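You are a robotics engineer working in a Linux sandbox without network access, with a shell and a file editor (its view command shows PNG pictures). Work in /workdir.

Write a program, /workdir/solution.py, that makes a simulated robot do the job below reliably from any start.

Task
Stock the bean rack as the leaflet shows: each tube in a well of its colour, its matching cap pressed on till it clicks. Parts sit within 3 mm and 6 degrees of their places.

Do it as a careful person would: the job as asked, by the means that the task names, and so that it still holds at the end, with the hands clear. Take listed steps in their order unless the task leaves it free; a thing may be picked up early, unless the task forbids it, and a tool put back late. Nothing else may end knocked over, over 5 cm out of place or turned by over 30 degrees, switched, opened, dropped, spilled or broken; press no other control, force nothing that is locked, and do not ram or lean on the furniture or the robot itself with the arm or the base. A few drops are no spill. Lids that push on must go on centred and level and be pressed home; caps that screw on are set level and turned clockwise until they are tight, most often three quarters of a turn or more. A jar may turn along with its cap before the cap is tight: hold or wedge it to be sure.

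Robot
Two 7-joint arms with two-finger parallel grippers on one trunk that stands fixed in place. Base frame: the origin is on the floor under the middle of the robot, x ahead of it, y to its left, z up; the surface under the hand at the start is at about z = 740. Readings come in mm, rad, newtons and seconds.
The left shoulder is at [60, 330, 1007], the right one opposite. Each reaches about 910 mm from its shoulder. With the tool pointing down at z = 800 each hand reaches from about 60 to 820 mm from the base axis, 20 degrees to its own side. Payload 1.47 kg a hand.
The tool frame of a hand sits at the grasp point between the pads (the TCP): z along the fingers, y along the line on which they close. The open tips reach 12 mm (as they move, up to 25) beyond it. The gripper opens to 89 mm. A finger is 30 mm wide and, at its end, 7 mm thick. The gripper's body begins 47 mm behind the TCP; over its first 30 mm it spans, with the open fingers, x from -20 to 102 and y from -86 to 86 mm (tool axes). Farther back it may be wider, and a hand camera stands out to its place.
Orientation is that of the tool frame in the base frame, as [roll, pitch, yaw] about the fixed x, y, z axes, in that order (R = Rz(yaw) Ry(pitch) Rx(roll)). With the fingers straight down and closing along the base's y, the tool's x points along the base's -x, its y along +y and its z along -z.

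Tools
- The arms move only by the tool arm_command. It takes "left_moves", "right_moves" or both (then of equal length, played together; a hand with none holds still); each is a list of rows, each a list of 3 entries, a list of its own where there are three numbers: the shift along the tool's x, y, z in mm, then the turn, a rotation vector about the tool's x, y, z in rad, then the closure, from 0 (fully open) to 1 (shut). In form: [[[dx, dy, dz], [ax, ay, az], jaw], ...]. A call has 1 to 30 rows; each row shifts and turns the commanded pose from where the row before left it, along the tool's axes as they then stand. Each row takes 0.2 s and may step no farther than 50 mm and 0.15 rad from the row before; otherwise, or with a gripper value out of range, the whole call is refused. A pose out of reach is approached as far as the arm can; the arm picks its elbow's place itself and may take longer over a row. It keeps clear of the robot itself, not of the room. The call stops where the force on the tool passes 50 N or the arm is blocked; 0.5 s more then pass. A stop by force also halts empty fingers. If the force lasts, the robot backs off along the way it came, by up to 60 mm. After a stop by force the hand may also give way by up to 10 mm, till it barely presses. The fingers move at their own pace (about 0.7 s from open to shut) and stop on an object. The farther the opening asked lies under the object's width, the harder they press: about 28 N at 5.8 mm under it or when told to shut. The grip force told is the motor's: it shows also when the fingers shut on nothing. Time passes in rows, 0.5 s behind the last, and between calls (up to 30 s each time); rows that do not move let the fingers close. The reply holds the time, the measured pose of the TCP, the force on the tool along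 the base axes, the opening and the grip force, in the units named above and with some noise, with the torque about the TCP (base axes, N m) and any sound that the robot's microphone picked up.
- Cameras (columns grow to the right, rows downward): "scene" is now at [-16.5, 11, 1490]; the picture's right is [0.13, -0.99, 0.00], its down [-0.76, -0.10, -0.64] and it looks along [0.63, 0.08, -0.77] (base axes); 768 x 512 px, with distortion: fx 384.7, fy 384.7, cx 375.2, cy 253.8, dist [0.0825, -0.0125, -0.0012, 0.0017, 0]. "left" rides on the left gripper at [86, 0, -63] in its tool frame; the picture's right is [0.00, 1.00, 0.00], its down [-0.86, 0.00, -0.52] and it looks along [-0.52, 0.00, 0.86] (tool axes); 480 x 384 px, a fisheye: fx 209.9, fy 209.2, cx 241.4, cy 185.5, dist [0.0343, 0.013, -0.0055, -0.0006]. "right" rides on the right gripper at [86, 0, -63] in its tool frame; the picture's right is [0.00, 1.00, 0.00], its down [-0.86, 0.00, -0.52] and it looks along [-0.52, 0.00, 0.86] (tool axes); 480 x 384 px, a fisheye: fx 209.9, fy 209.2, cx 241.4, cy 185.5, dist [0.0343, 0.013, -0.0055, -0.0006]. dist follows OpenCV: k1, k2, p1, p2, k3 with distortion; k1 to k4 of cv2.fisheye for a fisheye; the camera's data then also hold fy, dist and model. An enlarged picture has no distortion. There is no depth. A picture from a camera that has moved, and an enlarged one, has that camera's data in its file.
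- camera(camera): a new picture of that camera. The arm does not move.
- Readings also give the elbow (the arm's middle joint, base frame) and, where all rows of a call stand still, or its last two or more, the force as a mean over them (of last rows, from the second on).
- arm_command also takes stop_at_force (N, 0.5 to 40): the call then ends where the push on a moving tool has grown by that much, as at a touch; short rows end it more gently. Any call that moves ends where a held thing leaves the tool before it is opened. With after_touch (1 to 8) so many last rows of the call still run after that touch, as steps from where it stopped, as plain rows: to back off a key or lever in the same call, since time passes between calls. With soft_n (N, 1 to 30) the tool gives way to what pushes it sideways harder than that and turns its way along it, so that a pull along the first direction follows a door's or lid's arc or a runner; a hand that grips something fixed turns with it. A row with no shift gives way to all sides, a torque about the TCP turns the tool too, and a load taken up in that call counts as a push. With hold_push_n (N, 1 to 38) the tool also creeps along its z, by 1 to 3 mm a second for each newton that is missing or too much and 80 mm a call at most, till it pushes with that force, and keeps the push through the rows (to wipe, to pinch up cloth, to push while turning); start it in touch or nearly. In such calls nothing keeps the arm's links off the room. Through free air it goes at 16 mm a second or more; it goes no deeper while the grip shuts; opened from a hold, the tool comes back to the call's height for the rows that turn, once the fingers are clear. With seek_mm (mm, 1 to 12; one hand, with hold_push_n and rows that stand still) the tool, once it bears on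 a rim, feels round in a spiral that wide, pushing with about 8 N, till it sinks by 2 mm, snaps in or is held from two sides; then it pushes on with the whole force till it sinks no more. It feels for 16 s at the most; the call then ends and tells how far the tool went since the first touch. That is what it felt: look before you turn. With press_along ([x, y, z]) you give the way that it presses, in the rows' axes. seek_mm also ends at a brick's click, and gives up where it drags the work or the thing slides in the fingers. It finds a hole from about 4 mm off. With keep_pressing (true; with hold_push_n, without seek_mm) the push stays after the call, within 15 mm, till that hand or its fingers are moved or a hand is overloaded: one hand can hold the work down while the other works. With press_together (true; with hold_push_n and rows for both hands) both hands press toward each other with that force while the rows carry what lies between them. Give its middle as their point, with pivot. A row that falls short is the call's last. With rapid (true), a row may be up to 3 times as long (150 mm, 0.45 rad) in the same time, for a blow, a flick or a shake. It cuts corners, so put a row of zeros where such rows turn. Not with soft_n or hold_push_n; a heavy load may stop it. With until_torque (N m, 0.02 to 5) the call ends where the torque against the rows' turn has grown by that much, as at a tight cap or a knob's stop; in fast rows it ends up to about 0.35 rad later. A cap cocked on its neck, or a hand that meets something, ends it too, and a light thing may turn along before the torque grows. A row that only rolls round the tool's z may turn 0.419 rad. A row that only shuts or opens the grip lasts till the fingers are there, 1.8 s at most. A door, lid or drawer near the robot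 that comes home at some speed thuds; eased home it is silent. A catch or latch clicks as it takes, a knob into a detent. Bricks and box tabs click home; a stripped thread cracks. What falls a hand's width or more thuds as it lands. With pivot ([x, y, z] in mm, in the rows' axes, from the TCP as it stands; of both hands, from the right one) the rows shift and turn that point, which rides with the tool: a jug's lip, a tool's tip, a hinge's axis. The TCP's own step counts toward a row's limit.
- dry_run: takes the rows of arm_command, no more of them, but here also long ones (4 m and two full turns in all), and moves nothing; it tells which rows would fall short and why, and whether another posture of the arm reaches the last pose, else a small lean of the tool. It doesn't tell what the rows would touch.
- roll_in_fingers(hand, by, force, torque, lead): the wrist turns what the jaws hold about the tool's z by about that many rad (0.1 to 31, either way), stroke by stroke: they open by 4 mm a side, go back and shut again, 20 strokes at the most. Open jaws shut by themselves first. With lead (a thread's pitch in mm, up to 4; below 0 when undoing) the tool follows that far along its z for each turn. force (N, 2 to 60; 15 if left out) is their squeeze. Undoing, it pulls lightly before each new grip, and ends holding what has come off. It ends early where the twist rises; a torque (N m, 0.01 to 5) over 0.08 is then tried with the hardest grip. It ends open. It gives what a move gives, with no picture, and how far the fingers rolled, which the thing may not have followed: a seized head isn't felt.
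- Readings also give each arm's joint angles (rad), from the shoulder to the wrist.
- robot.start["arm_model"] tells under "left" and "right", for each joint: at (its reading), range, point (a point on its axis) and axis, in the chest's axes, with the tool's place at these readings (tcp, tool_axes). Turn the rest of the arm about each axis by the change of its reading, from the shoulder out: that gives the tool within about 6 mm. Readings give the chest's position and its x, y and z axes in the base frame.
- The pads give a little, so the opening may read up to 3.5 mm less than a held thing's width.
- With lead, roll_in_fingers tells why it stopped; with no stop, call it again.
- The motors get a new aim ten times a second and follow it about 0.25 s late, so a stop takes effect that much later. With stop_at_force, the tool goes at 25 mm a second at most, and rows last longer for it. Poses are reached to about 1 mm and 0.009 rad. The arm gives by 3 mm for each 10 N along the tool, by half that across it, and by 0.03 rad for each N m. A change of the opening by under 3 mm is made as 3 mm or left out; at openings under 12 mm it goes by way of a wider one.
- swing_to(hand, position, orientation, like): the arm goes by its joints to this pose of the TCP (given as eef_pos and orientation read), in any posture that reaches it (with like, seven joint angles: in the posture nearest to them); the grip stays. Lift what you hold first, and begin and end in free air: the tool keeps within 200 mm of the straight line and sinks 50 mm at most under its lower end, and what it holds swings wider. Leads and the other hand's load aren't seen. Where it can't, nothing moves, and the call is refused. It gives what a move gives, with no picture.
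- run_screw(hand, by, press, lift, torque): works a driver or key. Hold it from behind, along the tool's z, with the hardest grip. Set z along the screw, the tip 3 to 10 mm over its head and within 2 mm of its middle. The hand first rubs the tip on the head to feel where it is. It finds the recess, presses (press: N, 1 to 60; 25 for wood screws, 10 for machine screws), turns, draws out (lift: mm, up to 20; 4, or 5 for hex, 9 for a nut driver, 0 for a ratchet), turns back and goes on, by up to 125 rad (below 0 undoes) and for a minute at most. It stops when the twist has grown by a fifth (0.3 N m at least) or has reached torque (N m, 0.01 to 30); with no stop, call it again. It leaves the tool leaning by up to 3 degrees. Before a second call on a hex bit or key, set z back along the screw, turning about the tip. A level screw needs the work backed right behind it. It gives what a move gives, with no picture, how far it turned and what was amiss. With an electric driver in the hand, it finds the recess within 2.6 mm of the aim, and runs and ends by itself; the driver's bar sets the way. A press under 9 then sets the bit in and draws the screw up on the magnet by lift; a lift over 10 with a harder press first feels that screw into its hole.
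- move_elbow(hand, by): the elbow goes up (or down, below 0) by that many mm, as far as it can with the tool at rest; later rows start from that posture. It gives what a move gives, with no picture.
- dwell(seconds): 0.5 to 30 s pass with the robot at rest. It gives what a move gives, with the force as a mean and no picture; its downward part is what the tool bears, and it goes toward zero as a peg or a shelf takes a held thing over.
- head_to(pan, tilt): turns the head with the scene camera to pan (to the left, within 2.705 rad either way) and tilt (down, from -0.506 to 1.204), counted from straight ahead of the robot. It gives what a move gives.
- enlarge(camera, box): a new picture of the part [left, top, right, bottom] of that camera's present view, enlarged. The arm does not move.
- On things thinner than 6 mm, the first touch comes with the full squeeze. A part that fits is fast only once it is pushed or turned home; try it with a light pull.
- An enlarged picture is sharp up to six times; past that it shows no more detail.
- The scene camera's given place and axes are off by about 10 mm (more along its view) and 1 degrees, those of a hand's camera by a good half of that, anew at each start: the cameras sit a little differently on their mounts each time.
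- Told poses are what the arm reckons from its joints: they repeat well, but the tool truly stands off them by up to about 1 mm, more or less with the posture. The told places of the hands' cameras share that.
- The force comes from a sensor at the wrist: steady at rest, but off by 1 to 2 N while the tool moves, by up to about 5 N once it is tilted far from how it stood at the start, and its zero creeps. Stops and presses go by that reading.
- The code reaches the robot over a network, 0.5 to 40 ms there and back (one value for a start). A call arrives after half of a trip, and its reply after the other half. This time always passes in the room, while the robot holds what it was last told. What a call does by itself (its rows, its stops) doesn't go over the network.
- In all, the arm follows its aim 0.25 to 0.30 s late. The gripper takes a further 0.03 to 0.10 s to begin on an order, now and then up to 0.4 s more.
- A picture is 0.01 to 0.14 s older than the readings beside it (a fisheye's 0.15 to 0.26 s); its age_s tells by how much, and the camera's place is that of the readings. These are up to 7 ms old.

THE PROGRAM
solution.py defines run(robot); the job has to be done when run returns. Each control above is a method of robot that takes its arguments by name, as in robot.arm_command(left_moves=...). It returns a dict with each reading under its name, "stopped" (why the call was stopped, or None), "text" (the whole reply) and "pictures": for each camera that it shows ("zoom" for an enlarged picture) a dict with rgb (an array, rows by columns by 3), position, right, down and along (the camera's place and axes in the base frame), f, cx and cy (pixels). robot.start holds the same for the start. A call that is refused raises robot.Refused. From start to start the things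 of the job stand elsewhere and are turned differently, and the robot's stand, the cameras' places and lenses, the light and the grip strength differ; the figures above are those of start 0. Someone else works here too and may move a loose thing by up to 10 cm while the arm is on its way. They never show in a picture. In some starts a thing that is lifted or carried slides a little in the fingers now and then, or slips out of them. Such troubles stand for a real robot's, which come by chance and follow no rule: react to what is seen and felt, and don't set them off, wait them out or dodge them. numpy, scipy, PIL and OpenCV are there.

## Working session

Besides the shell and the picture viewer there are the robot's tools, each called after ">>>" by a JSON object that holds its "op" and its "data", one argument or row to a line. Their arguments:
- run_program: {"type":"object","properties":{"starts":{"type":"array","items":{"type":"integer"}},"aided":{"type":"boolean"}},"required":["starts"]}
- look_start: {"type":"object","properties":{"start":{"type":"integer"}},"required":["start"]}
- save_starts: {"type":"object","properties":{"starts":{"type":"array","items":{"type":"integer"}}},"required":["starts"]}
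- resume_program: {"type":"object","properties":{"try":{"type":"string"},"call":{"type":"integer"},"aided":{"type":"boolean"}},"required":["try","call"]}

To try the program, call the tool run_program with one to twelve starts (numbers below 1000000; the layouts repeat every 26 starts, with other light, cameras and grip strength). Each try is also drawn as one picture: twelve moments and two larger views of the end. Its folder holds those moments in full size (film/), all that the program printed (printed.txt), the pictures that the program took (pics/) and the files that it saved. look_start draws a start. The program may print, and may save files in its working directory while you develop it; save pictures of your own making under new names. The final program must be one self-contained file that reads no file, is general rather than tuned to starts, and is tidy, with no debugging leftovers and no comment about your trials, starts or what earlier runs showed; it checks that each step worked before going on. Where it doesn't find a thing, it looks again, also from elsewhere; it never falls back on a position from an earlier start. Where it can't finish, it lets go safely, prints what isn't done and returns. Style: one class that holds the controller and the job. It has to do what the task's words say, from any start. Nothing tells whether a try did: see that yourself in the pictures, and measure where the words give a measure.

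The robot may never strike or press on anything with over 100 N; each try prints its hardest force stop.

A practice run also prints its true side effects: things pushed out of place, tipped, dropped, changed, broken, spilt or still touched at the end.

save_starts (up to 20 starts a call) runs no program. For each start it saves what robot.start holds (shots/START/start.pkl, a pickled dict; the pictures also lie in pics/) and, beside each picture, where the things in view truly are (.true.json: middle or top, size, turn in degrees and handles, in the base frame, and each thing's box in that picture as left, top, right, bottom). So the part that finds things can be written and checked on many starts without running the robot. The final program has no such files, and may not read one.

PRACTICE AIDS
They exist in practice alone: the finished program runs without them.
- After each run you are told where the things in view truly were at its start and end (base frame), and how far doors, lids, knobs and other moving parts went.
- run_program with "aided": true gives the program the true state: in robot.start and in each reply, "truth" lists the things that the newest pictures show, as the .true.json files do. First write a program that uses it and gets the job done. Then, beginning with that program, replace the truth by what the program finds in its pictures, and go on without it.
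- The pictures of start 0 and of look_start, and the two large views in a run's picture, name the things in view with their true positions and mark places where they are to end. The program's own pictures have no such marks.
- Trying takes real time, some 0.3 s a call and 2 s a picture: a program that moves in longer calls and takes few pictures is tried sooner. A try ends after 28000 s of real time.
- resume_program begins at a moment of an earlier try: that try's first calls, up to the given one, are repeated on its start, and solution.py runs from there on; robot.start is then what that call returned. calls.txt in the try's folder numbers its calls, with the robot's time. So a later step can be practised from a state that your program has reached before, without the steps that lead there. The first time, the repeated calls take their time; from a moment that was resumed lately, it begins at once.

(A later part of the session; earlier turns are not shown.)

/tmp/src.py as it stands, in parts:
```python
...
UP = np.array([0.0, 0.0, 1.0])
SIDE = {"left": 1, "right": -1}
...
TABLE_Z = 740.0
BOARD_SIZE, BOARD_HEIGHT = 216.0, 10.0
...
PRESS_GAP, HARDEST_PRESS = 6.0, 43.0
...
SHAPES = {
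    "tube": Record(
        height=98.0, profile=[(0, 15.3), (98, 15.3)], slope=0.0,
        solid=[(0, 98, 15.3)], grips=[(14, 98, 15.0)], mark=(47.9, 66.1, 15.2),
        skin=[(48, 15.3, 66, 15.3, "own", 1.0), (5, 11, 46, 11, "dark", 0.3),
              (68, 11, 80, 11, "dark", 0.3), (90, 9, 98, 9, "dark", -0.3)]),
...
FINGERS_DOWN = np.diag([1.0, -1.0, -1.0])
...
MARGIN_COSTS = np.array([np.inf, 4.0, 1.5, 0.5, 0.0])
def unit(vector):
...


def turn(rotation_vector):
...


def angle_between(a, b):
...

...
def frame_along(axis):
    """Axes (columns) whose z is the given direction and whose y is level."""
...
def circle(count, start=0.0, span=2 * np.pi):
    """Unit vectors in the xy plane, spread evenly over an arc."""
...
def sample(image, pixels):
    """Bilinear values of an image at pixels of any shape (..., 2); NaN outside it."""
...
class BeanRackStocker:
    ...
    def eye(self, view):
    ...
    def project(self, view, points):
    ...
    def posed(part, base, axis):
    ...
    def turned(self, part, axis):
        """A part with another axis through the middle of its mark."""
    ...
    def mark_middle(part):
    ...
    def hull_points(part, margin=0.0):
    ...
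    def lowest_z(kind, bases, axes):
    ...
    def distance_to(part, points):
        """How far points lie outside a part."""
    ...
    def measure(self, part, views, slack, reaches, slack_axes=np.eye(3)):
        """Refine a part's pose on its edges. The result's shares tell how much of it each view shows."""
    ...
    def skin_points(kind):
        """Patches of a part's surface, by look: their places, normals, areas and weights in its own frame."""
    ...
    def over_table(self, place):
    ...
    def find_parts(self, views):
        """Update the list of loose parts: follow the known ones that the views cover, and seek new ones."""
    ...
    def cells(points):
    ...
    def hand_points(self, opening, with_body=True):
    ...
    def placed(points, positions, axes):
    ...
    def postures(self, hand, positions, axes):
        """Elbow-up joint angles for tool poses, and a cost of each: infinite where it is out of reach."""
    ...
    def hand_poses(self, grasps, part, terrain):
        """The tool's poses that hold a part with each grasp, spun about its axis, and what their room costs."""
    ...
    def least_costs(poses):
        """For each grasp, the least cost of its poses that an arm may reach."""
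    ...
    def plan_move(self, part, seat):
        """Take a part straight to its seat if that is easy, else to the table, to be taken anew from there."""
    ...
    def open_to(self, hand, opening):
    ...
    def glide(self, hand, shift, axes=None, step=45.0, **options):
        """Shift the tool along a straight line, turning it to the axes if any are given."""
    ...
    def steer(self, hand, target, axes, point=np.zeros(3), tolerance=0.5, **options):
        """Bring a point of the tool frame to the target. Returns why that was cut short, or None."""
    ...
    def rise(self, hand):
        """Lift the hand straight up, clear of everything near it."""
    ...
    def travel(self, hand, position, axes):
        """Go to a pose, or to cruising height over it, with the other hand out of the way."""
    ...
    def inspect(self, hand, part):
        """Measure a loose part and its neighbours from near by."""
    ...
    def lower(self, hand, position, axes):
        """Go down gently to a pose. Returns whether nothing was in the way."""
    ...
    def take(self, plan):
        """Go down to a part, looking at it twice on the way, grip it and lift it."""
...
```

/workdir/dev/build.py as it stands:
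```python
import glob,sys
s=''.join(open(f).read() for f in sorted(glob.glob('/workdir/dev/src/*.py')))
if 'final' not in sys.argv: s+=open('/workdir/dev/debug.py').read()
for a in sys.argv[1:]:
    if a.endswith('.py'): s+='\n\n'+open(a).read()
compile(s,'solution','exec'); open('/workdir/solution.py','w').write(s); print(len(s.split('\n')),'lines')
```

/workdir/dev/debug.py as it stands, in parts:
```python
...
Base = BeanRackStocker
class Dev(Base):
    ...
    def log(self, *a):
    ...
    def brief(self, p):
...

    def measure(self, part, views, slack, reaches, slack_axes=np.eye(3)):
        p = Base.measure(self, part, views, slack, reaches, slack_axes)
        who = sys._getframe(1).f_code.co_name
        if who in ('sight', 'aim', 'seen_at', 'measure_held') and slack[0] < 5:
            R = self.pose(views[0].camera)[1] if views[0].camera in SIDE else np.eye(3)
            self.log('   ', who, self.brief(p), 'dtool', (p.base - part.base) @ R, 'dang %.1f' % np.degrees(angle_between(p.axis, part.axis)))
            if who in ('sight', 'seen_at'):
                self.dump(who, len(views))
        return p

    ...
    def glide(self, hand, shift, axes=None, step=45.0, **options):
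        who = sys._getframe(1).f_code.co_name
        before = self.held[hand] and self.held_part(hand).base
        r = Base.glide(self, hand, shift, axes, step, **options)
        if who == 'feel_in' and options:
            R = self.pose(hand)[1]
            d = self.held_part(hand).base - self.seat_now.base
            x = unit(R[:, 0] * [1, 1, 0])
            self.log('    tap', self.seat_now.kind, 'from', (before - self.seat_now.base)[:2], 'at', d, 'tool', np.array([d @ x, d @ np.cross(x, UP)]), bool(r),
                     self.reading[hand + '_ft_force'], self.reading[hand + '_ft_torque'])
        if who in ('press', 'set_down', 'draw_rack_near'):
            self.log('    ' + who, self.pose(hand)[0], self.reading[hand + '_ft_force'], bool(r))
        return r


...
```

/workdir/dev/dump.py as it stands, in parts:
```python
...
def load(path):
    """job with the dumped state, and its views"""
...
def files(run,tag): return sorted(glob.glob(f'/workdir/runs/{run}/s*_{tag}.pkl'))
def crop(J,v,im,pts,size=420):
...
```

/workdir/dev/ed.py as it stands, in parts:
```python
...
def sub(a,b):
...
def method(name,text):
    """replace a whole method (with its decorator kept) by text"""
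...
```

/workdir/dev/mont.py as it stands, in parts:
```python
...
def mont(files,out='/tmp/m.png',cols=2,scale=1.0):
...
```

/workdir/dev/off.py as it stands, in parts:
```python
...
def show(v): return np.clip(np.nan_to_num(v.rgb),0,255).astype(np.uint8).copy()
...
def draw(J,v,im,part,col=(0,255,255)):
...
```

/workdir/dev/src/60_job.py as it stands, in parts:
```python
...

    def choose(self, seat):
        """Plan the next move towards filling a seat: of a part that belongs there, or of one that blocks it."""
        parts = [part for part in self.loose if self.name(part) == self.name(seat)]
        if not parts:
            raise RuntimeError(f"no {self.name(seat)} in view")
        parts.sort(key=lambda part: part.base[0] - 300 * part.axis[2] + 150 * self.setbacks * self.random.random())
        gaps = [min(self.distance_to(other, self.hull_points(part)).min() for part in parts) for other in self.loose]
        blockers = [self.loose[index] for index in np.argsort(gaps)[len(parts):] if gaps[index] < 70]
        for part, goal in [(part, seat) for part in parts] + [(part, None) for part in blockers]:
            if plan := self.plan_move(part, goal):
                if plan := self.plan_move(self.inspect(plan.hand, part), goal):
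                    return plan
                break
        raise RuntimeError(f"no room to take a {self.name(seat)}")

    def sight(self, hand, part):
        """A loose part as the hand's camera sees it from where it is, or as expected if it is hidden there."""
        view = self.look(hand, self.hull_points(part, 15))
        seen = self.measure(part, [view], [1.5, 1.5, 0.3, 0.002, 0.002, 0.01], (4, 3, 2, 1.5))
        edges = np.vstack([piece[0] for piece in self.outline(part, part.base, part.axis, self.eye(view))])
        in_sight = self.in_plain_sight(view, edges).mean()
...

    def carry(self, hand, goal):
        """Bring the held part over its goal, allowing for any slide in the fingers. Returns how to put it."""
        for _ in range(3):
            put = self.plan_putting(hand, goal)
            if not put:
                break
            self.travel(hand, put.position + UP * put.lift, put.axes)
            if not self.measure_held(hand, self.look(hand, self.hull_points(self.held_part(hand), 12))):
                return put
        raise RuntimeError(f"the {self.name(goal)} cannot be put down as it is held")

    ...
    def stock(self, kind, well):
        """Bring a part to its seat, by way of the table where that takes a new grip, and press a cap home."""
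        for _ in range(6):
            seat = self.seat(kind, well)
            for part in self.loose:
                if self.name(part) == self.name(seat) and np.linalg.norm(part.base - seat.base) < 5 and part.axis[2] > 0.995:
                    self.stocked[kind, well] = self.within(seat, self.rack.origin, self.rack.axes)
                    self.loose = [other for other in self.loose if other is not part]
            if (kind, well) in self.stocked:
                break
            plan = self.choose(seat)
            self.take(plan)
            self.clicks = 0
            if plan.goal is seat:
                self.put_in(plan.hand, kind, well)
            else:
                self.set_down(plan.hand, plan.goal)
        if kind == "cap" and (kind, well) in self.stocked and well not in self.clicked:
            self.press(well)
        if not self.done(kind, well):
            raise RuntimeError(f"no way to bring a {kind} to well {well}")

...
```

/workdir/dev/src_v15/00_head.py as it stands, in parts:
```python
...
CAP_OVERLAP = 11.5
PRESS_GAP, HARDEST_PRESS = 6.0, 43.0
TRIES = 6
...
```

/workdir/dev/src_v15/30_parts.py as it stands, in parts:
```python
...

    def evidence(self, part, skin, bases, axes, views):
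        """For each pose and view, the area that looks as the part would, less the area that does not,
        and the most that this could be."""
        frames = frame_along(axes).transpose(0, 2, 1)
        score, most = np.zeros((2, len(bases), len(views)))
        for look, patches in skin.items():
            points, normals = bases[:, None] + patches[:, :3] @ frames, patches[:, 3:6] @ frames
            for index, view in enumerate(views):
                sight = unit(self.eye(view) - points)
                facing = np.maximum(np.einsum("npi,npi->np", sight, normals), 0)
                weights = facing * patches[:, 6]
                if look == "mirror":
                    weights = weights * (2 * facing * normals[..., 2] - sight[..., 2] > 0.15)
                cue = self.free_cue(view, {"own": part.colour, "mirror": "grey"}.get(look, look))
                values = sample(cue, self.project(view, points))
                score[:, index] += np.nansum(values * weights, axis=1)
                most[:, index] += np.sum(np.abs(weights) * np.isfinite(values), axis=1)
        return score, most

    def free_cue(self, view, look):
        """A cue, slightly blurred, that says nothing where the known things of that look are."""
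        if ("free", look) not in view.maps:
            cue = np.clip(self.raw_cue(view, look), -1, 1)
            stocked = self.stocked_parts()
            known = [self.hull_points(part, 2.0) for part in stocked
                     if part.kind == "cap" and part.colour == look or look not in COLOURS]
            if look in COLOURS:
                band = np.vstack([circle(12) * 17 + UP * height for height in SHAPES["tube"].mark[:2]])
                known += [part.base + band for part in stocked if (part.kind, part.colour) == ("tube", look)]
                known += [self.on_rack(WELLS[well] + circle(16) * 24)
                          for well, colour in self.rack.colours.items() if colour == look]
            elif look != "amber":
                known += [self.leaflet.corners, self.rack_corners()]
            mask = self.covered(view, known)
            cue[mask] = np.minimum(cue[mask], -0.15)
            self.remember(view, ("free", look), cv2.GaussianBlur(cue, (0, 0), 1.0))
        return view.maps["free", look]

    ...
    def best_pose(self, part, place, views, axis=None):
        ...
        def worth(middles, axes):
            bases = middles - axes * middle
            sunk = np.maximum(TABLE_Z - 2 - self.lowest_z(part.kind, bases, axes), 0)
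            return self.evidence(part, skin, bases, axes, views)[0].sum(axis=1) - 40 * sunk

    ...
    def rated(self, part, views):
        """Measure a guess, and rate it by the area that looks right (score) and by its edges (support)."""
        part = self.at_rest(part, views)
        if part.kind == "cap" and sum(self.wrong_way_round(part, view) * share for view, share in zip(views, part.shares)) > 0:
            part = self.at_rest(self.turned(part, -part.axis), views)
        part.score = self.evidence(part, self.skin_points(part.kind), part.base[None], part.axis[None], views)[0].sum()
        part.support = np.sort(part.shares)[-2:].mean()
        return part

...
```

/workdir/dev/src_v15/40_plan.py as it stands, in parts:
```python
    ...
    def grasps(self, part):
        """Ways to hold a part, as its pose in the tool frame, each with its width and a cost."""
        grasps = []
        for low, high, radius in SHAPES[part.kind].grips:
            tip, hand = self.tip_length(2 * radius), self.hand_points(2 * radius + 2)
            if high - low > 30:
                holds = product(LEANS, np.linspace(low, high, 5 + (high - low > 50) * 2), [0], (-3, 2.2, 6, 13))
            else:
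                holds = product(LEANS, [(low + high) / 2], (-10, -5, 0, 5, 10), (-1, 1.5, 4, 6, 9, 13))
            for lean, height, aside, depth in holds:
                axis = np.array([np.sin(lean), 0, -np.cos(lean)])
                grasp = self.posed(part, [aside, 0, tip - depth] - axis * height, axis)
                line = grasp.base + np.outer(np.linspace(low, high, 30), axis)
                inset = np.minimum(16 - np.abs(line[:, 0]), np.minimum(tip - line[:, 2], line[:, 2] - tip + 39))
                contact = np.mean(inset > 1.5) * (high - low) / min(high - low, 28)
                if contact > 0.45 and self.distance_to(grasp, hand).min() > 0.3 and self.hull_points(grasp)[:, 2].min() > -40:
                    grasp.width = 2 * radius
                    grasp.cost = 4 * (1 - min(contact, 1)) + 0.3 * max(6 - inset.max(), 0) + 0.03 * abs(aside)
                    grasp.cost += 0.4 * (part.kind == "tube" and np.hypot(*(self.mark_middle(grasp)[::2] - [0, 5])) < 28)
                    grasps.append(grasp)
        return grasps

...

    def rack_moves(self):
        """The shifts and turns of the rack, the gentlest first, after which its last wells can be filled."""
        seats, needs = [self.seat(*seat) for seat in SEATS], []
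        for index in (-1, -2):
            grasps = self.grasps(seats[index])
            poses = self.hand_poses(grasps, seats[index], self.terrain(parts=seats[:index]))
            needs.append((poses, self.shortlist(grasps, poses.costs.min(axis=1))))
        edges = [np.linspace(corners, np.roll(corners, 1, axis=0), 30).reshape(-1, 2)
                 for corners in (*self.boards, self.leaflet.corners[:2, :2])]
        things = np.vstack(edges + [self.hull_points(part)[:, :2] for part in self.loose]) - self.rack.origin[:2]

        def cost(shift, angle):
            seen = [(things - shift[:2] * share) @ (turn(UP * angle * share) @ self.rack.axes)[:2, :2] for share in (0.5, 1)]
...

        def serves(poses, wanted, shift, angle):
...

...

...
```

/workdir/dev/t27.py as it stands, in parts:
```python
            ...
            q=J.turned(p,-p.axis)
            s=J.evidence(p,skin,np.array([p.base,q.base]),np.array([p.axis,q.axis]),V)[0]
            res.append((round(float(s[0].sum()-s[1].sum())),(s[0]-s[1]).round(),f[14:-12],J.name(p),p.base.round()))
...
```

```bash
cd /workdir/dev && awk '$1>=670 && $1<=1060' ../runs/015_start17/out.txt | grep -E "=====|inspect|take|set_down" | cut -c1-170; sed -n 3,20p ../runs/015_start17/out.txt | grep tube; cat > t28.py <<'EOF'
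from dump import *
ims=[]
for n,name in [(746,'green tube'),(924,'red tube')]:
    fs=files('015_start17','inspect'); k=[i for i,f in enumerate(fs) if '%04d'%n in f][0]
    for f in fs[k-1:k+3]:
        J,V=load(f); m=int(f.split('/s')[-1][:4])
        l=[l for l in open(os.path.dirname(f)+'/out.txt') if l.startswith('%4d '%m) and ' inspect ' in l][0]
        b=np.array(l.split('[')[1].split(']')[0].split(),float); p=min(J.loose,key=lambda p:np.linalg.norm(p.base-b))
        v=V[0]; im=show(v); draw(J,v,im,p); ims.append(crop(J,v,im,J.hull_points(p,30),300))
mont(ims,cols=4)
EOF
python3 t28.py
```

```text
 697  736.5 ===== tube 5 try 0 cpu 98 rss 379
 710  747.5 inspect left green tube [740.9 204.4 862.3] t180.0 sh[0.71 0.88] moved [-1.6  0.6 -0.8] 8
 710  747.5 take left cost 5.2 lean 135 tilt 45 grade 4 lift 39 base [-29.7   0.   -7.1] -> [479.   0. 755.] [-1.  0.  0.]
 732  784.4     set_down [451.7  -0.8 767.7] [0.3, 0.8, 0.8] True
 746  796.5 inspect left green tube [477.4  -1.  755.3] t90.0 sh[0.69 0.93] moved [-1.6 -1.   0. ] 8
 746  796.5 take left cost 5.0 lean -45 tilt 45 grade 4 lift 39 base [49.5  0.  72.1] -> [430.   0. 740.] [0. 0. 1.]
 762  825.7     set_down [445.5  -0.7 811. ] [0.6, 0.7, 0.4] True
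 776  837.4 inspect left green tube [429.3  -3.3 838. ] t180.0 sh[0.33 0.82] moved [-0.7 -3.3 98. ] 8
 776  837.4 take right cost 5.0 lean 135 tilt 45 grade 4 lift 39 base [-29.7   0.   -7.1] -> [479.   0. 755.] [-1.  0.  0.]
 794  870.2     set_down [452.7   0.2 770.7] [-0.9, -1.4, -0.3] True
 809  885.9 inspect left green tube [479.3   1.3 755.3] t90.0 sh[0.62 0.93] moved [0.3 1.3 0. ] 8
 809  885.9 take left cost 5.0 lean -45 tilt 45 grade 4 lift 39 base [49.5  0.  72.1] -> [430.   0. 740.] [0. 0. 1.]
 828  915.2     set_down [445.8  -0.3 826.6] [1.0, 0.8, -0.2] True
 842  926.9 inspect left green tube [429.6  -3.3 740. ] t0.0 sh[0.39 0.86] moved [-0.4 -3.3  0. ] 8
 842  926.9 take left cost 0.0 lean 0 tilt 0 grade 4 lift 39 base [ 0.   0.  92.6] -> [631.  80. 750.] [0. 0. 1.]
 879  964.0 ===== tube 6 try 0 cpu 116 rss 379
 891  974.1 inspect left red tube [562.  324.5 862.6] t180.0 sh[0.5  0.86] moved [ 0.6 -0.  -0.2] 7
 891  974.1 take left cost 5.0 lean 135 tilt 45 grade 4 lift 39 base [-29.7   0.   -7.1] -> [479.   0. 755.] [-1.  0.  0.]
 910 1008.5     set_down [452.1  -0.  768.8] [0.7, 0.9, 0.1] True
 924 1020.6 inspect left red tube [477.5  -2.9 755.3] t90.0 sh[0.65 0.93] moved [-1.5 -2.9  0. ] 7
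 924 1020.6 take left cost 5.0 lean -45 tilt 45 grade 4 lift 39 base [49.5  0.  72.1] -> [430.   0. 740.] [0. 0. 1.]
 940 1049.5     set_down [446.5   0.  810.9] [0.7, 1.0, 0.3] True
 954 1061.2 inspect left red tube [428.1  -1.3 838. ] t180.0 sh[0.83 0.32] moved [-1.9 -1.3 98. ] 7
 954 1061.2 take left cost 5.0 lean 135 tilt 45 grade 4 lift 39 base [-29.7   0.   -7.1] -> [479.   0. 755.] [-1.  0.  0.]
 971 1091.1     set_down [451.8   0.5 770.4] [1.0, 1.1, -0.1] True
 985 1103.0 inspect left red tube [476.6   2.7 755.3] t90.0 sh[0.75 0.87] moved [-2.4  2.7  0. ] 7
 985 1103.0 take left cost 5.0 lean -45 tilt 45 grade 4 lift 39 base [49.5  0.  72.1] -> [430.   0. 740.] [0. 0. 1.]
1002 1130.3     set_down [443.9   0.1 826.6] [1.0, 1.2, 0.0] True
1016 1141.8 inspect left red tube [428.7  -1.5 740. ] t0.0 sh[0.33 0.85] moved [-1.3 -1.5  0. ] 7
1016 1141.8 take left cost 0.5 lean 0 tilt 0 grade 4 lift 39 base [ 0.   0.  92.6] -> [633.  26. 750.] [0. 0. 1.]
1054 1180.7 ===== tube 7 try 0 cpu 136 rss 379
       red tube [509.8 179.9 755.3] t90.0 sh[0.85 0.   0.68]
       green tube [531.3 401.1 755.3] t90.0 sh[0.82 0.71 0.84]
       blue tube [706.2 437.9 755.3] t90.0 sh[0.4  0.81 0.57]
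       blue tube [790.6 399.8 755.3] t90.0 sh[0.41 0.34 0.71]
       red tube [615.3 318.  750. ] t0.0 sh[0.81 0.76 0.44]
       red tube [561.9 325.  863.5] t180.0 sh[0.79 0.79 0.4 ]
       green tube [742.5 203.8 863.1] t180.0 sh[0.56 0.85 0.35]
```

View /tmp/m.png

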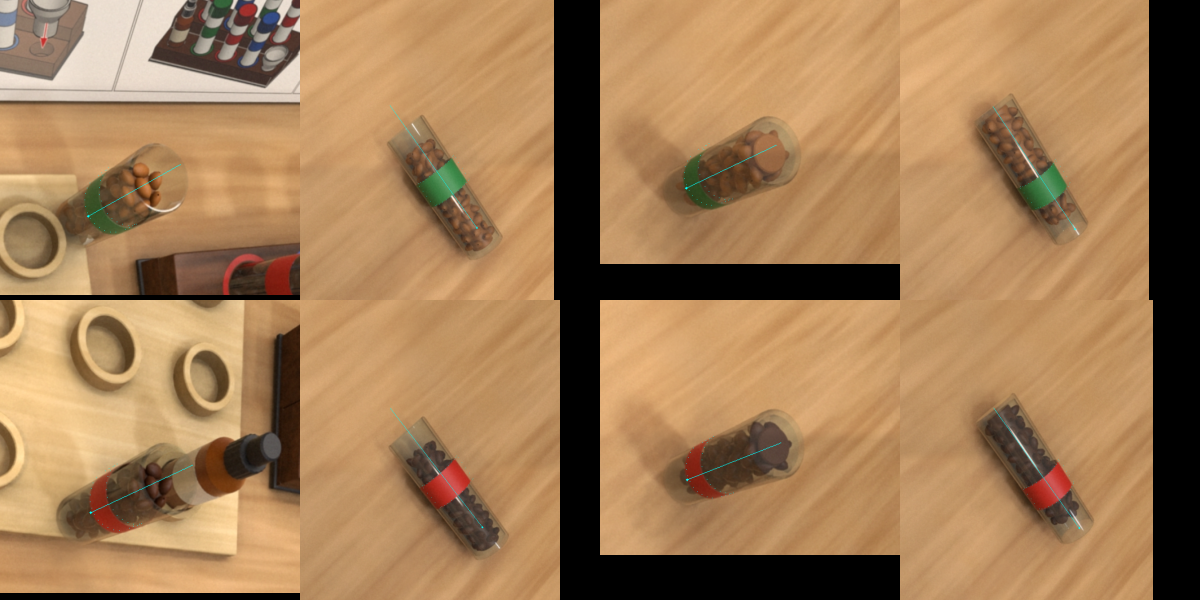

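```bash
cd /workdir/dev && python3 - <<'EOF'
from ed import *
method('at_rest','''
    def gap_under(self, part):
        """How far a part has to rise to rest on the table or on a board."""
        gaps = TABLE_Z + np.array([0.0, BOARD_HEIGHT]) - self.lowest_z(part.kind, part.base, part.axis)
        hull = self.hull_points(part)
        foot = tuple(hull[hull[:, 2] < hull[:, 2].min() + 2, :2].mean(axis=0))
        inside = max([cv2.pointPolygonTest(board.astype(np.float32), foot, True) for board in self.boards], default=-99)
        return gaps[np.argmin(np.abs(gaps) + [3 * (inside > 8), 3 * (inside < -8)])]

    def at_rest(self, part, views):
        """Measure a loose part. It rests on the table or a board, and stands or lies flat unless it shows a lean."""
        part = free = self.measure(part, views, [3, 3, 3, 0.15, 0.15, 0.15], (3, 2, 2))
        slope = SHAPES[part.kind].slope
        for axis, limit in ((UP, 0.3), (-UP, 0.3), (unit([*unit(free.axis[:2]), slope]), 0.12 + slope / 2)):
            if (lean := angle_between(free.axis, axis)) < limit:
                flat = self.measure(self.turned(free, axis), views, [3, 3, 3, 1e-5, 1e-5, 0.1], (3, 2, 2))
                if lean < 0.4 * limit or flat.shares.mean() > free.shares.mean() - 0.04:
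                    part = flat
        if part.kind == "tube":
            ways = part, self.turned(part, -part.axis)
            merits = [self.score(way, views) + 350 * way.axis[2] - 60 * abs(self.gap_under(way)) for way in ways]
            ways[1].shares = part.shares
            part = ways[int(merits[1] > merits[0] + 40)]
        gap = self.gap_under(part)
        part.base[2] += gap * (abs(gap) < 6.5)
        return part
''')
sub('''    def free_cue(self, view, look):''','''    def score(self, part, views):
        return self.evidence(part, self.skin_points(part.kind), part.base[None], part.axis[None], views)[0]

    def free_cue(self, view, look):''')
method('evidence','''
    def evidence(self, part, skin, bases, axes, views):
        """For each pose, the area in the views that looks as the part would, less the area that does not."""
        frames, scores = frame_along(axes).transpose(0, 2, 1), np.zeros(len(bases))
        for look, patches in skin.items():
            points, normals = bases[:, None] + patches[:, :3] @ frames, patches[:, 3:6] @ frames
            for view in views:
                sight = unit(self.eye(view) - points)
                facing = np.maximum(np.einsum("npi,npi->np", sight, normals), 0)
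                weights = facing * patches[:, 6]
                if look == "mirror":
                    weights = weights * (2 * facing * normals[..., 2] - sight[..., 2] > 0.15)
                cue = self.free_cue(view, {"own": part.colour, "mirror": "grey"}.get(look, look))
                scores += np.nansum(sample(cue, self.project(view, points)) * weights, axis=1)
        return scores
''')
sub('self.evidence(part, skin, bases, axes, views)[0].sum(axis=1) - 40 * sunk','self.evidence(part, skin, bases, axes, views) - 40 * sunk')
sub('''        part.score = self.evidence(part, self.skin_points(part.kind), part.base[None], part.axis[None], views)[0].sum()
        part.support = np.sort(part.shares)[-2:].mean()''','''        part.score, part.support = self.score(part, views), np.sort(part.shares)[-2:].mean()''')
# deeper grasps
sub('[0], (-3, 2.2, 6, 13))','[0], (-3, 2.2, 6, 9.5, 13))')
sub('0.3 * max(6 - inset.max(), 0)','0.25 * max(12 - inset.max(), 0)')
# push
sub('''    def rack_moves(self):''','''    def taking_cost(self, part, terrain):
        grasps = self.grasps(part)
        return np.min(self.least_costs(self.hand_poses(grasps, part, terrain)) + [grasp.cost for grasp in grasps])

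    def pushing_poses(self, part, way):
        """Poses of the shut hand, upright or leaning, with the fingers' narrow side just behind a lying part."""
        hull, across = self.hull_points(part), np.cross(UP, way)
        leans, yaws = turn(np.vstack([np.zeros(3), circle(8) * 0.35])), np.arctan2(way[1], way[0]) + np.array([0, np.pi])
        axes = (leans[:, None] @ turn(np.outer(yaws, UP)) @ FINGERS_DOWN).reshape(-1, 3, 3)
        points = self.placed(self.hand_points(0), np.zeros((len(axes), 3)), axes)
        heights = self.lowest_z(part.kind, part.base, part.axis) + 4 - points[..., 2].min(axis=1)
        fronts = np.where(points[..., 2] + heights[:, None] < hull[:, 2].max() + 3, points @ way, -np.inf).max(axis=1)
        asides = part.base @ across - 12 * axes[..., 2] @ across
        positions = np.outer(np.min(hull @ way) - PUSH_GAP - fronts, way) + np.outer(asides, across) + np.outer(heights, UP)
        return np.vstack([positions + across * shift for shift in (0, -4, 4)]), np.vstack([axes] * 3)

    def plan_push(self, part):
        """The best way to push a lying part that is hemmed in lengthwise, to where it is easier to take; or None."""
        terrain, plans = self.terrain(without=part), []
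        if abs(part.axis[2]) > 0.4 or (limit := self.taking_cost(part, terrain) - 0.5 * self.setbacks) < 2:
            return None
        for length, way in product((50, 75, 110), np.outer([1, -1], unit(part.axis * [1, 1, 0]))):
            goal = self.posed(part, part.base + way * length, part.axis)
            swept = np.linspace(self.hull_points(part, -3), self.hull_points(goal, -3), 30)
            if not self.over_table(self.mark_middle(goal)) or np.any(swept[..., 2] < terrain[0][self.cells(swept)]):
                continue
            (positions, axes), shift = self.pushing_poses(part, way), way * (length + PUSH_GAP)
            points = self.placed(self.hand_points(0), positions, axes)[:, None] + np.linspace(0, shift, 12)[:, None]
            grades = sum(np.all(points[..., 2] > heights[self.cells(points)], axis=(1, 2)) for heights in terrain[:-1])
            costs = MARGIN_COSTS[grades] / 4 + angle_between(axes[..., 2], -UP) + self.taking_cost(goal, terrain) + length / 100
            for hand in SIDE:
                reach = np.maximum(*(self.postures(hand, positions + step, axes)[1] for step in (0, shift))) / 4
                best = np.argmin(costs + reach)
                plans.append(Record(hand=hand, cost=costs[best] + reach[best], position=positions[best], axes=axes[best],
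                                    shift=shift, grasp=None, part=part, goal=goal))
        return min((plan for plan in plans if plan.cost < limit), key=lambda plan: plan.cost, default=None)

    def rack_moves(self):''')
sub('PRESS_GAP, HARDEST_PRESS = 6.0, 43.0','PRESS_GAP, PUSH_GAP, HARDEST_PRESS = 6.0, 7.0, 43.0')
method('choose','''
    def choose(self, seat):
        """Plan the next move towards filling a seat: of a part that belongs there, or of one that blocks it."""
        def awkwardness(part):
            cost = min(self.taking_cost(part, self.terrain(without=part)), 9)
            return cost + part.base[0] / 100 - 3 * part.axis[2] + 1.5 * self.setbacks * self.random.random()

        parts = sorted((part for part in self.loose if self.name(part) == self.name(seat)), key=awkwardness)
        if not parts:
            raise RuntimeError(f"no {self.name(seat)} in view")
        gaps = [min(self.distance_to(other, self.hull_points(part)).min() for part in parts) for other in self.loose]
        blockers = [self.loose[index] for index in np.argsort(gaps)[len(parts):] if gaps[index] < 70]
        for part, goal in [(part, seat) for part in parts] + [(part, None) for part in blockers]:
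            if plan := self.plan_push(part) or self.plan_move(part, goal):
                part = self.inspect(plan.hand, part)
                if plan := self.plan_push(part) or self.plan_move(part, goal):
                    return plan
                break
        raise RuntimeError(f"no room to take a {self.name(seat)}")
''')
sub('''    def carry(self, hand, goal):''','''    def push(self, plan):
        """Slide a lying part along the table with the shut fingers."""
        hand = plan.hand
        self.travel(hand, plan.position + UP * 60, plan.axes)
        self.open_to(hand, 0)
        self.steer(hand, plan.position + UP * 60, plan.axes, tolerance=1)
        if not self.lower(hand, plan.position, plan.axes):
            raise RuntimeError(f"the fingers met something on their way to the {self.name(plan.part)}")
        blocked = self.glide(hand, plan.shift, step=2, stop_at_force=6)
        self.glide(hand, -unit(plan.shift) * PUSH_GAP, step=4)
        self.loose = [plan.goal if other is plan.part else other for other in self.loose]
        plan.goal.support = 0.5
        self.rise(hand)
        if blocked:
            raise RuntimeError(f"the {self.name(plan.part)} does not slide")

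    def carry(self, hand, goal):''')
sub('''            plan = self.choose(seat)
            self.take(plan)
''','''            plan = self.choose(seat)
            if not plan.grasp:
                self.push(plan)
                continue
            self.take(plan)
''')
sub('''        for _ in range(6):
            seat = self.seat(kind, well)''','''        for _ in range(8):
            seat = self.seat(kind, well)''')
EOF
cat > t29.py <<'EOF'
from dump import *
for f in [files('015_start14','survey')[0],files('015_start14','fail')[1]]:
    J,V=load(f); J.setbacks=0
    for p in J.loose:
        if p.kind=='tube' and p.axis[2]<0.5:
            t=time.time(); c=J.taking_cost(p,J.terrain(without=p)); t1=time.time()-t; pl=J.plan_push(p)
            print(J.name(p),p.base.round(),p.axis,'cost %.1f'%c,pl and (pl.hand,round(pl.cost,1),pl.position,pl.axes[:,2],pl.axes[:,0],pl.shift),'%.1f %.1f'%(t1,time.time()-t))
for r in ['015_start16','015_start17']:
    J,V=load(files(r,'survey')[0])
    for seed in range(3):
        J.loose=[]; J.random=np.random.default_rng(seed); J.find_parts(V[:2]); print([(p.colour,p.base.round().tolist(),p.axis.round(1).tolist()) for p in J.loose if p.kind=='tube'])
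EOF
python3 t29.py
```

```text
red tube [533. 457. 755.] [-1.    0.07 -0.  ] cost 4.3 None 0.4 2.2
blue tube [532. 400. 755.] [-1.    0.03 -0.  ] cost 0.4 None 0.4 0.8
blue tube [548. 501. 755.] [-1.    0.06 -0.  ] cost 4.3 None 0.4 2.2
red tube [679. 531. 755.] [0.01 1.   0.  ] cost 0.4 None 0.4 0.9
blue tube [548. 501. 755.] [-1.    0.03  0.  ] cost inf None 0.4 2.1
red tube [533. 465. 755.] [-1.    0.05  0.  ] cost inf None 0.4 2.2
[('red', [741.0, 340.0, 755.0], [1.0, -0.1, 0.0]), ('blue', [619.0, 441.0, 755.0], [0.0, 1.0, 0.0]), ('green', [661.0, 182.0, 755.0], [0.1, -1.0, 0.0]), ('red', [717.0, 252.0, 750.0], [0.0, 0.0, 1.0]), ('blue', [715.0, 325.0, 750.0], [0.0, 0.0, 1.0]), ('red', [646.0, 361.0, 750.0], [0.0, 0.0, 1.0]), ('green', [551.0, 320.0, 750.0], [0.0, 0.0, 1.0])]
[('red', [741.0, 340.0, 755.0], [1.0, -0.1, 0.0]), ('blue', [619.0, 441.0, 755.0], [0.0, 1.0, 0.0]), ('green', [661.0, 182.0, 755.0], [0.1, -1.0, 0.0]), ('red', [717.0, 252.0, 750.0], [0.0, 0.0, 1.0]), ('blue', [715.0, 325.0, 750.0], [0.0, 0.0, 1.0]), ('red', [646.0, 361.0, 750.0], [0.0, 0.0, 1.0]), ('green', [551.0, 320.0, 750.0], [0.0, 0.0, 1.0])]
[('red', [741.0, 340.0, 755.0], [1.0, -0.1, 0.0]), ('blue', [619.0, 441.0, 755.0], [0.0, 1.0, 0.0]), ('green', [661.0, 182.0, 755.0], [0.1, -1.0, 0.0]), ('red', [717.0, 252.0, 750.0], [0.0, 0.0, 1.0]), ('blue', [715.0, 325.0, 750.0], [0.0, 0.0, 1.0]), ('red', [646.0, 361.0, 750.0], [0.0, 0.0, 1.0]), ('green', [551.0, 320.0, 750.0], [0.0, 0.0, 1.0])]
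[('red', [508.0, 178.0, 755.0], [0.2, -1.0, 0.0]), ('green', [531.0, 401.0, 755.0], [-1.0, -0.1, 0.0]), ('blue', [706.0, 438.0, 755.0], [-0.1, 1.0, 0.0]), ('blue', [791.0, 399.0, 755.0], [1.0, 0.1, -0.0]), ('green', [743.0, 204.0, 750.0], [-0.0, 0.0, 1.0]), ('red', [560.0, 325.0, 750.0], [0.0, -0.0, 1.0]), ('red', [615.0, 318.0, 750.0], [-0.0, 0.0, 1.0])]
[('red', [508.0, 178.0, 755.0], [0.2, -1.0, 0.0]), ('green', [531.0, 401.0, 755.0], [-1.0, -0.1, 0.0]), ('blue', [706.0, 438.0, 755.0], [-0.1, 1.0, 0.0]), ('blue', [791.0, 399.0, 755.0], [1.0, 0.1, -0.0]), ('green', [743.0, 204.0, 750.0], [-0.0, 0.0, 1.0]), ('red', [560.0, 325.0, 750.0], [0.0, -0.0, 1.0]), ('red', [615.0, 318.0, 750.0], [-0.0, 0.0, 1.0])]
[('red', [508.0, 178.0, 755.0], [0.2, -1.0, 0.0]), ('green', [531.0, 401.0, 755.0], [-1.0, -0.1, 0.0]), ('blue', [706.0, 438.0, 755.0], [-0.1, 1.0, 0.0]), ('blue', [791.0, 400.0, 755.0], [1.0, 0.1, -0.0]), ('green', [743.0, 204.0, 750.0], [-0.0, 0.0, 1.0]), ('red', [560.0, 325.0, 750.0], [0.0, -0.0, 1.0]), ('red', [615.0, 318.0, 750.0], [-0.0, 0.0, 1.0])]
```

```bash
cd /workdir/dev && python3 - <<'EOF'
from ed import *
sub('''        return np.vstack([positions + across * shift for shift in (0, -4, 4)]), np.vstack([axes] * 3)''',
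'''        return np.vstack([positions + across * aside + UP * higher for aside in (0, -5, 5) for higher in (0, 10)]), np.vstack([axes] * 6)''')
EOF
cat > t29.py <<'EOF'
from dump import *
for f in [files('015_start14','survey')[0],files('015_start14','fail')[1]]:
    J,V=load(f); J.setbacks=0; print(J.boards[0].round().tolist(),J.boards[1].round().tolist(),[c.tolist() for c in J.collars])
    for p in J.loose:
        if p.kind=='tube' and p.axis[2]<0.5:
            t=time.time(); c=J.taking_cost(p,J.terrain(without=p)); t1=time.time()-t; pl=J.plan_push(p)
            print(J.name(p),p.base.round(),p.axis,'cost %.1f'%c,pl and (pl.hand,round(pl.cost,1),pl.position,pl.axes[:,2],pl.axes[:,0],pl.shift),'%.1f %.1f'%(t1,time.time()-t))
EOF
python3 t29.py
```

```text
[[762.0, -280.0], [546.0, -276.0], [550.0, -60.0], [766.0, -64.0]] [[770.0, 302.0], [554.0, 302.0], [554.0, 518.0], [770.0, 518.0]] [[586.0, -120.0], [590.0, 362.0], [592.0, 482.0], [662.0, 340.0], [662.0, 412.0], [732.0, 338.0]]
red tube [533. 457. 755.] [-1.    0.07 -0.  ] cost 4.3 ('left', np.float64(1.3), array([555.46, 455.52, 778.36]), array([ 0.,  0., -1.]), array([-1.  ,  0.07,  0.  ]), array([-56.87,   3.85,  -0.  ])) 0.4 2.3
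blue tube [532. 400. 755.] [-1.    0.03 -0.  ] cost 0.4 None 0.4 0.8
blue tube [548. 501. 755.] [-1.    0.06 -0.  ] cost 4.3 None 0.4 2.2
red tube [679. 531. 755.] [0.01 1.   0.  ] cost 0.4 None 0.4 0.8
[[762.0, -280.0], [546.0, -276.0], [550.0, -60.0], [766.0, -64.0]] [[770.0, 302.0], [554.0, 302.0], [554.0, 518.0], [770.0, 518.0]] [[586.0, -118.0], [590.0, 362.0], [594.0, 482.0], [662.0, 340.0], [662.0, 412.0], [732.0, 338.0]]
blue tube [548. 501. 755.] [-1.    0.03  0.  ] cost inf None 0.4 2.2
red tube [533. 465. 755.] [-1.    0.05  0.  ] cost inf ('left', np.float64(1.0), array([555.86, 458.42, 778.36]), array([ 0.,  0., -1.]), array([ 1.  , -0.05,  0.  ]), array([-56.93,   2.77,   0.  ])) 0.4 2.3
```

```bash
cd /workdir/runs && for s in 13 14 15 16 17 18; do f=015_start$s/out.txt; echo "== $s taps $(grep -c ' tap ' $f) blocked-high $(grep ' tap ' $f | grep True | awk -F'at \\[' '{split($2,a,"]"); n=split(a[1],b," "); if (b[n]>7) c++} END {print c+0}') clicks $(grep -c 'heard' $f)"; grep ' press ' $f | awk -F'\\] \\[' '{split($2,a,"]"); split(a[1],b,","); printf "%d ", b[3]} END {print ""}' | cut -c1-260; grep -E "heard" $f | sed 's/.*\[//' | sort | uniq -c | cut -c1-150; done; grep -h "inspect" 015_*/out.txt | awk -F'sh\\[' '{split($2,a,"]"); n=split(a[1],b," "); if (b[1]+b[2]<1.25) print}' | cut -c1-150; grep -h "seen_at" 015_*/out.txt | awk -F'sh\\[' '{split($2,a,"]"); n=split(a[1],b," "); if (b[1]<0.5) print}' | cut -c1-150 | head -20
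```

```text
== 13 taps 32 blocked-high 0 clicks 7
3 7 10 14 1 5 10 14 18 23 1 4 9 12 17 20 2 6 9 12 2 3 7 11 14 17 0 4 9 12 17 20 2 4 8 13 16 0 
      7 'heard: snap']
== 14 taps 27 blocked-high 3 clicks 5
7 11 14 19 4 5 9 12 15 19 22 2 5 11 14 18 22 2 6 10 13 17 2 2 5 10 11 15 0 
      5 'heard: snap']
== 15 taps 35 blocked-high 3 clicks 7
2 6 10 14 18 0 3 7 10 13 17 0 2 5 10 14 17 22 25 0 2 6 10 13 -1 2 6 11 16 18 0 2 7 12 16 21 24 0 1 6 9 13 16 19 22 0 
      7 'heard: snap']
== 16 taps 33 blocked-high 1 clicks 7
4 8 13 0 2 7 10 12 1 4 8 12 16 20 24 0 4 9 12 16 20 1 5 8 13 1 5 8 12 1 5 9 13 16 21 24 1 
      7 'heard: snap']
== 17 taps 39 blocked-high 7 clicks 7
2 7 10 13 17 20 23 0 2 5 9 12 15 19 21 25 0 1 5 7 10 13 15 0 0 4 7 10 13 16 19 0 2 7 10 14 0 2 7 10 13 0 2 7 10 13 0 
      7 'heard: snap']
== 18 taps 32 blocked-high 0 clicks 7
1 4 7 11 13 0 4 8 11 0 2 6 9 14 17 21 23 27 0 3 8 10 0 0 3 7 10 12 16 0 1 5 9 12 0 2 7 12 15 17 0 
      7 'heard: snap']
 266  288.6 inspect left blue tube [429.9  -2.4 740. ] t0.0 sh[0.82 0.39] moved [-0.1 -2.4  0. ] 14
 776  837.4 inspect left green tube [429.3  -3.3 838. ] t180.0 sh[0.33 0.82] moved [-0.7 -3.3 98. ] 8
 954 1061.2 inspect left red tube [428.1  -1.3 838. ] t180.0 sh[0.83 0.32] moved [-1.9 -1.3 98. ] 7
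1016 1141.8 inspect left red tube [428.7  -1.5 740. ] t0.0 sh[0.33 0.85] moved [-1.3 -1.5  0. ] 7
1539 1696.9     seen_at funnel [683.4 -14.3 750.1] t0.0 sh[0.32] dtool [ 0.42 -0.62  0.12] dang 0.0
1205 1251.9     seen_at mister [705.5  60.9 750. ] t0.0 sh[0.47] dtool [-0.03 -0.12  0.  ] dang 0.0
```

```bash
cd /workdir/dev && python3 - <<'EOF'
s=open('debug.py').read()
s=s.replace('''    def measure(self, part''','''    def push(self, plan):
        self.log('push', plan.hand, self.brief(plan.part), 'cost %.1f' % plan.cost, plan.position, plan.shift)
        Base.push(self, plan)

    def measure(self, part''')
s=s.replace("('press', 'set_down', 'draw_rack_near')","('press', 'set_down', 'draw_rack_near', 'push')")
s=s.replace("""'lean %.0f""","""'lean %.0f""")
open('debug.py','w').write(s)
EOF
python3 build.py; grep -h " take " ../runs/015_*/out.txt | awk '{print $6}' | sort -n | tail -12 | tr '\n' ' '; grep -h " take " ../runs/015_*/out.txt | awk '{print $12}' | sort | uniq -c
```

```text
1956 lines
5.7 5.7 5.9 5.9 6.5 6.7 6.8 7.0 7.1 7.1 8.1 9.1      24 
      1 2
      2 3
    151 4
     24 tube
```

```bash
cd /workdir/dev && grep -l " 266  288.6 inspect" ../runs/015_*/out.txt; cat > t30.py <<'EOF'
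from dump import *
ims=[]
for f in glob.glob('/workdir/runs/015_start1[35678]/s0266_inspect.pkl')+['/workdir/runs/015_start17/s1016_inspect.pkl','/workdir/runs/015_start17/s0842_inspect.pkl']:
    J,V=load(f); p=min(J.loose,key=lambda p:np.linalg.norm(p.base-[430,0,740]))
    for v in V:
        q=J.measure(p,[v],[3,3,.1,1e-4,1e-4,1e-4],(4,3,2)); print(f[-28:],v.camera,J.eye(v)-p.base,(q.base-p.base),q.shares,np.degrees(angle_between(J.eye(v)-J.mark_middle(p),UP)))
        im=show(v); draw(J,v,im,p); ims.append(crop(J,v,im,J.hull_points(p,10),330))
mont(ims,cols=3)
EOF
python3 t30.py
```

```text
../runs/015_start17/out.txt
15_start17/s0266_inspect.pkl left [ 35.3  139.15 283.99] [ 0.01  0.65 -0.  ] [0.82] 32.31070609907789
15_start17/s0266_inspect.pkl left [-134.62  -43.95  283.61] [ 0.86 -1.65 -0.  ] [0.76] 32.00188408050706
15_start17/s1016_inspect.pkl left [ 55.58 144.41 276.92] [-1.17  2.31 -0.  ] [0.85] 35.12967545993669
15_start17/s1016_inspect.pkl left [-127.82  -49.59  285.98] [-0.63 -0.3  -0.  ] [0.83] 30.912385349877454
15_start17/s0842_inspect.pkl left [ 49.45 142.41 280.86] [-0.94  2.04 -0.  ] [0.85] 33.95712137291768
15_start17/s0842_inspect.pkl left [-135.71  -45.87  282.84] [-0.43 -0.42 -0.  ] [0.82] 32.38728953711429
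```

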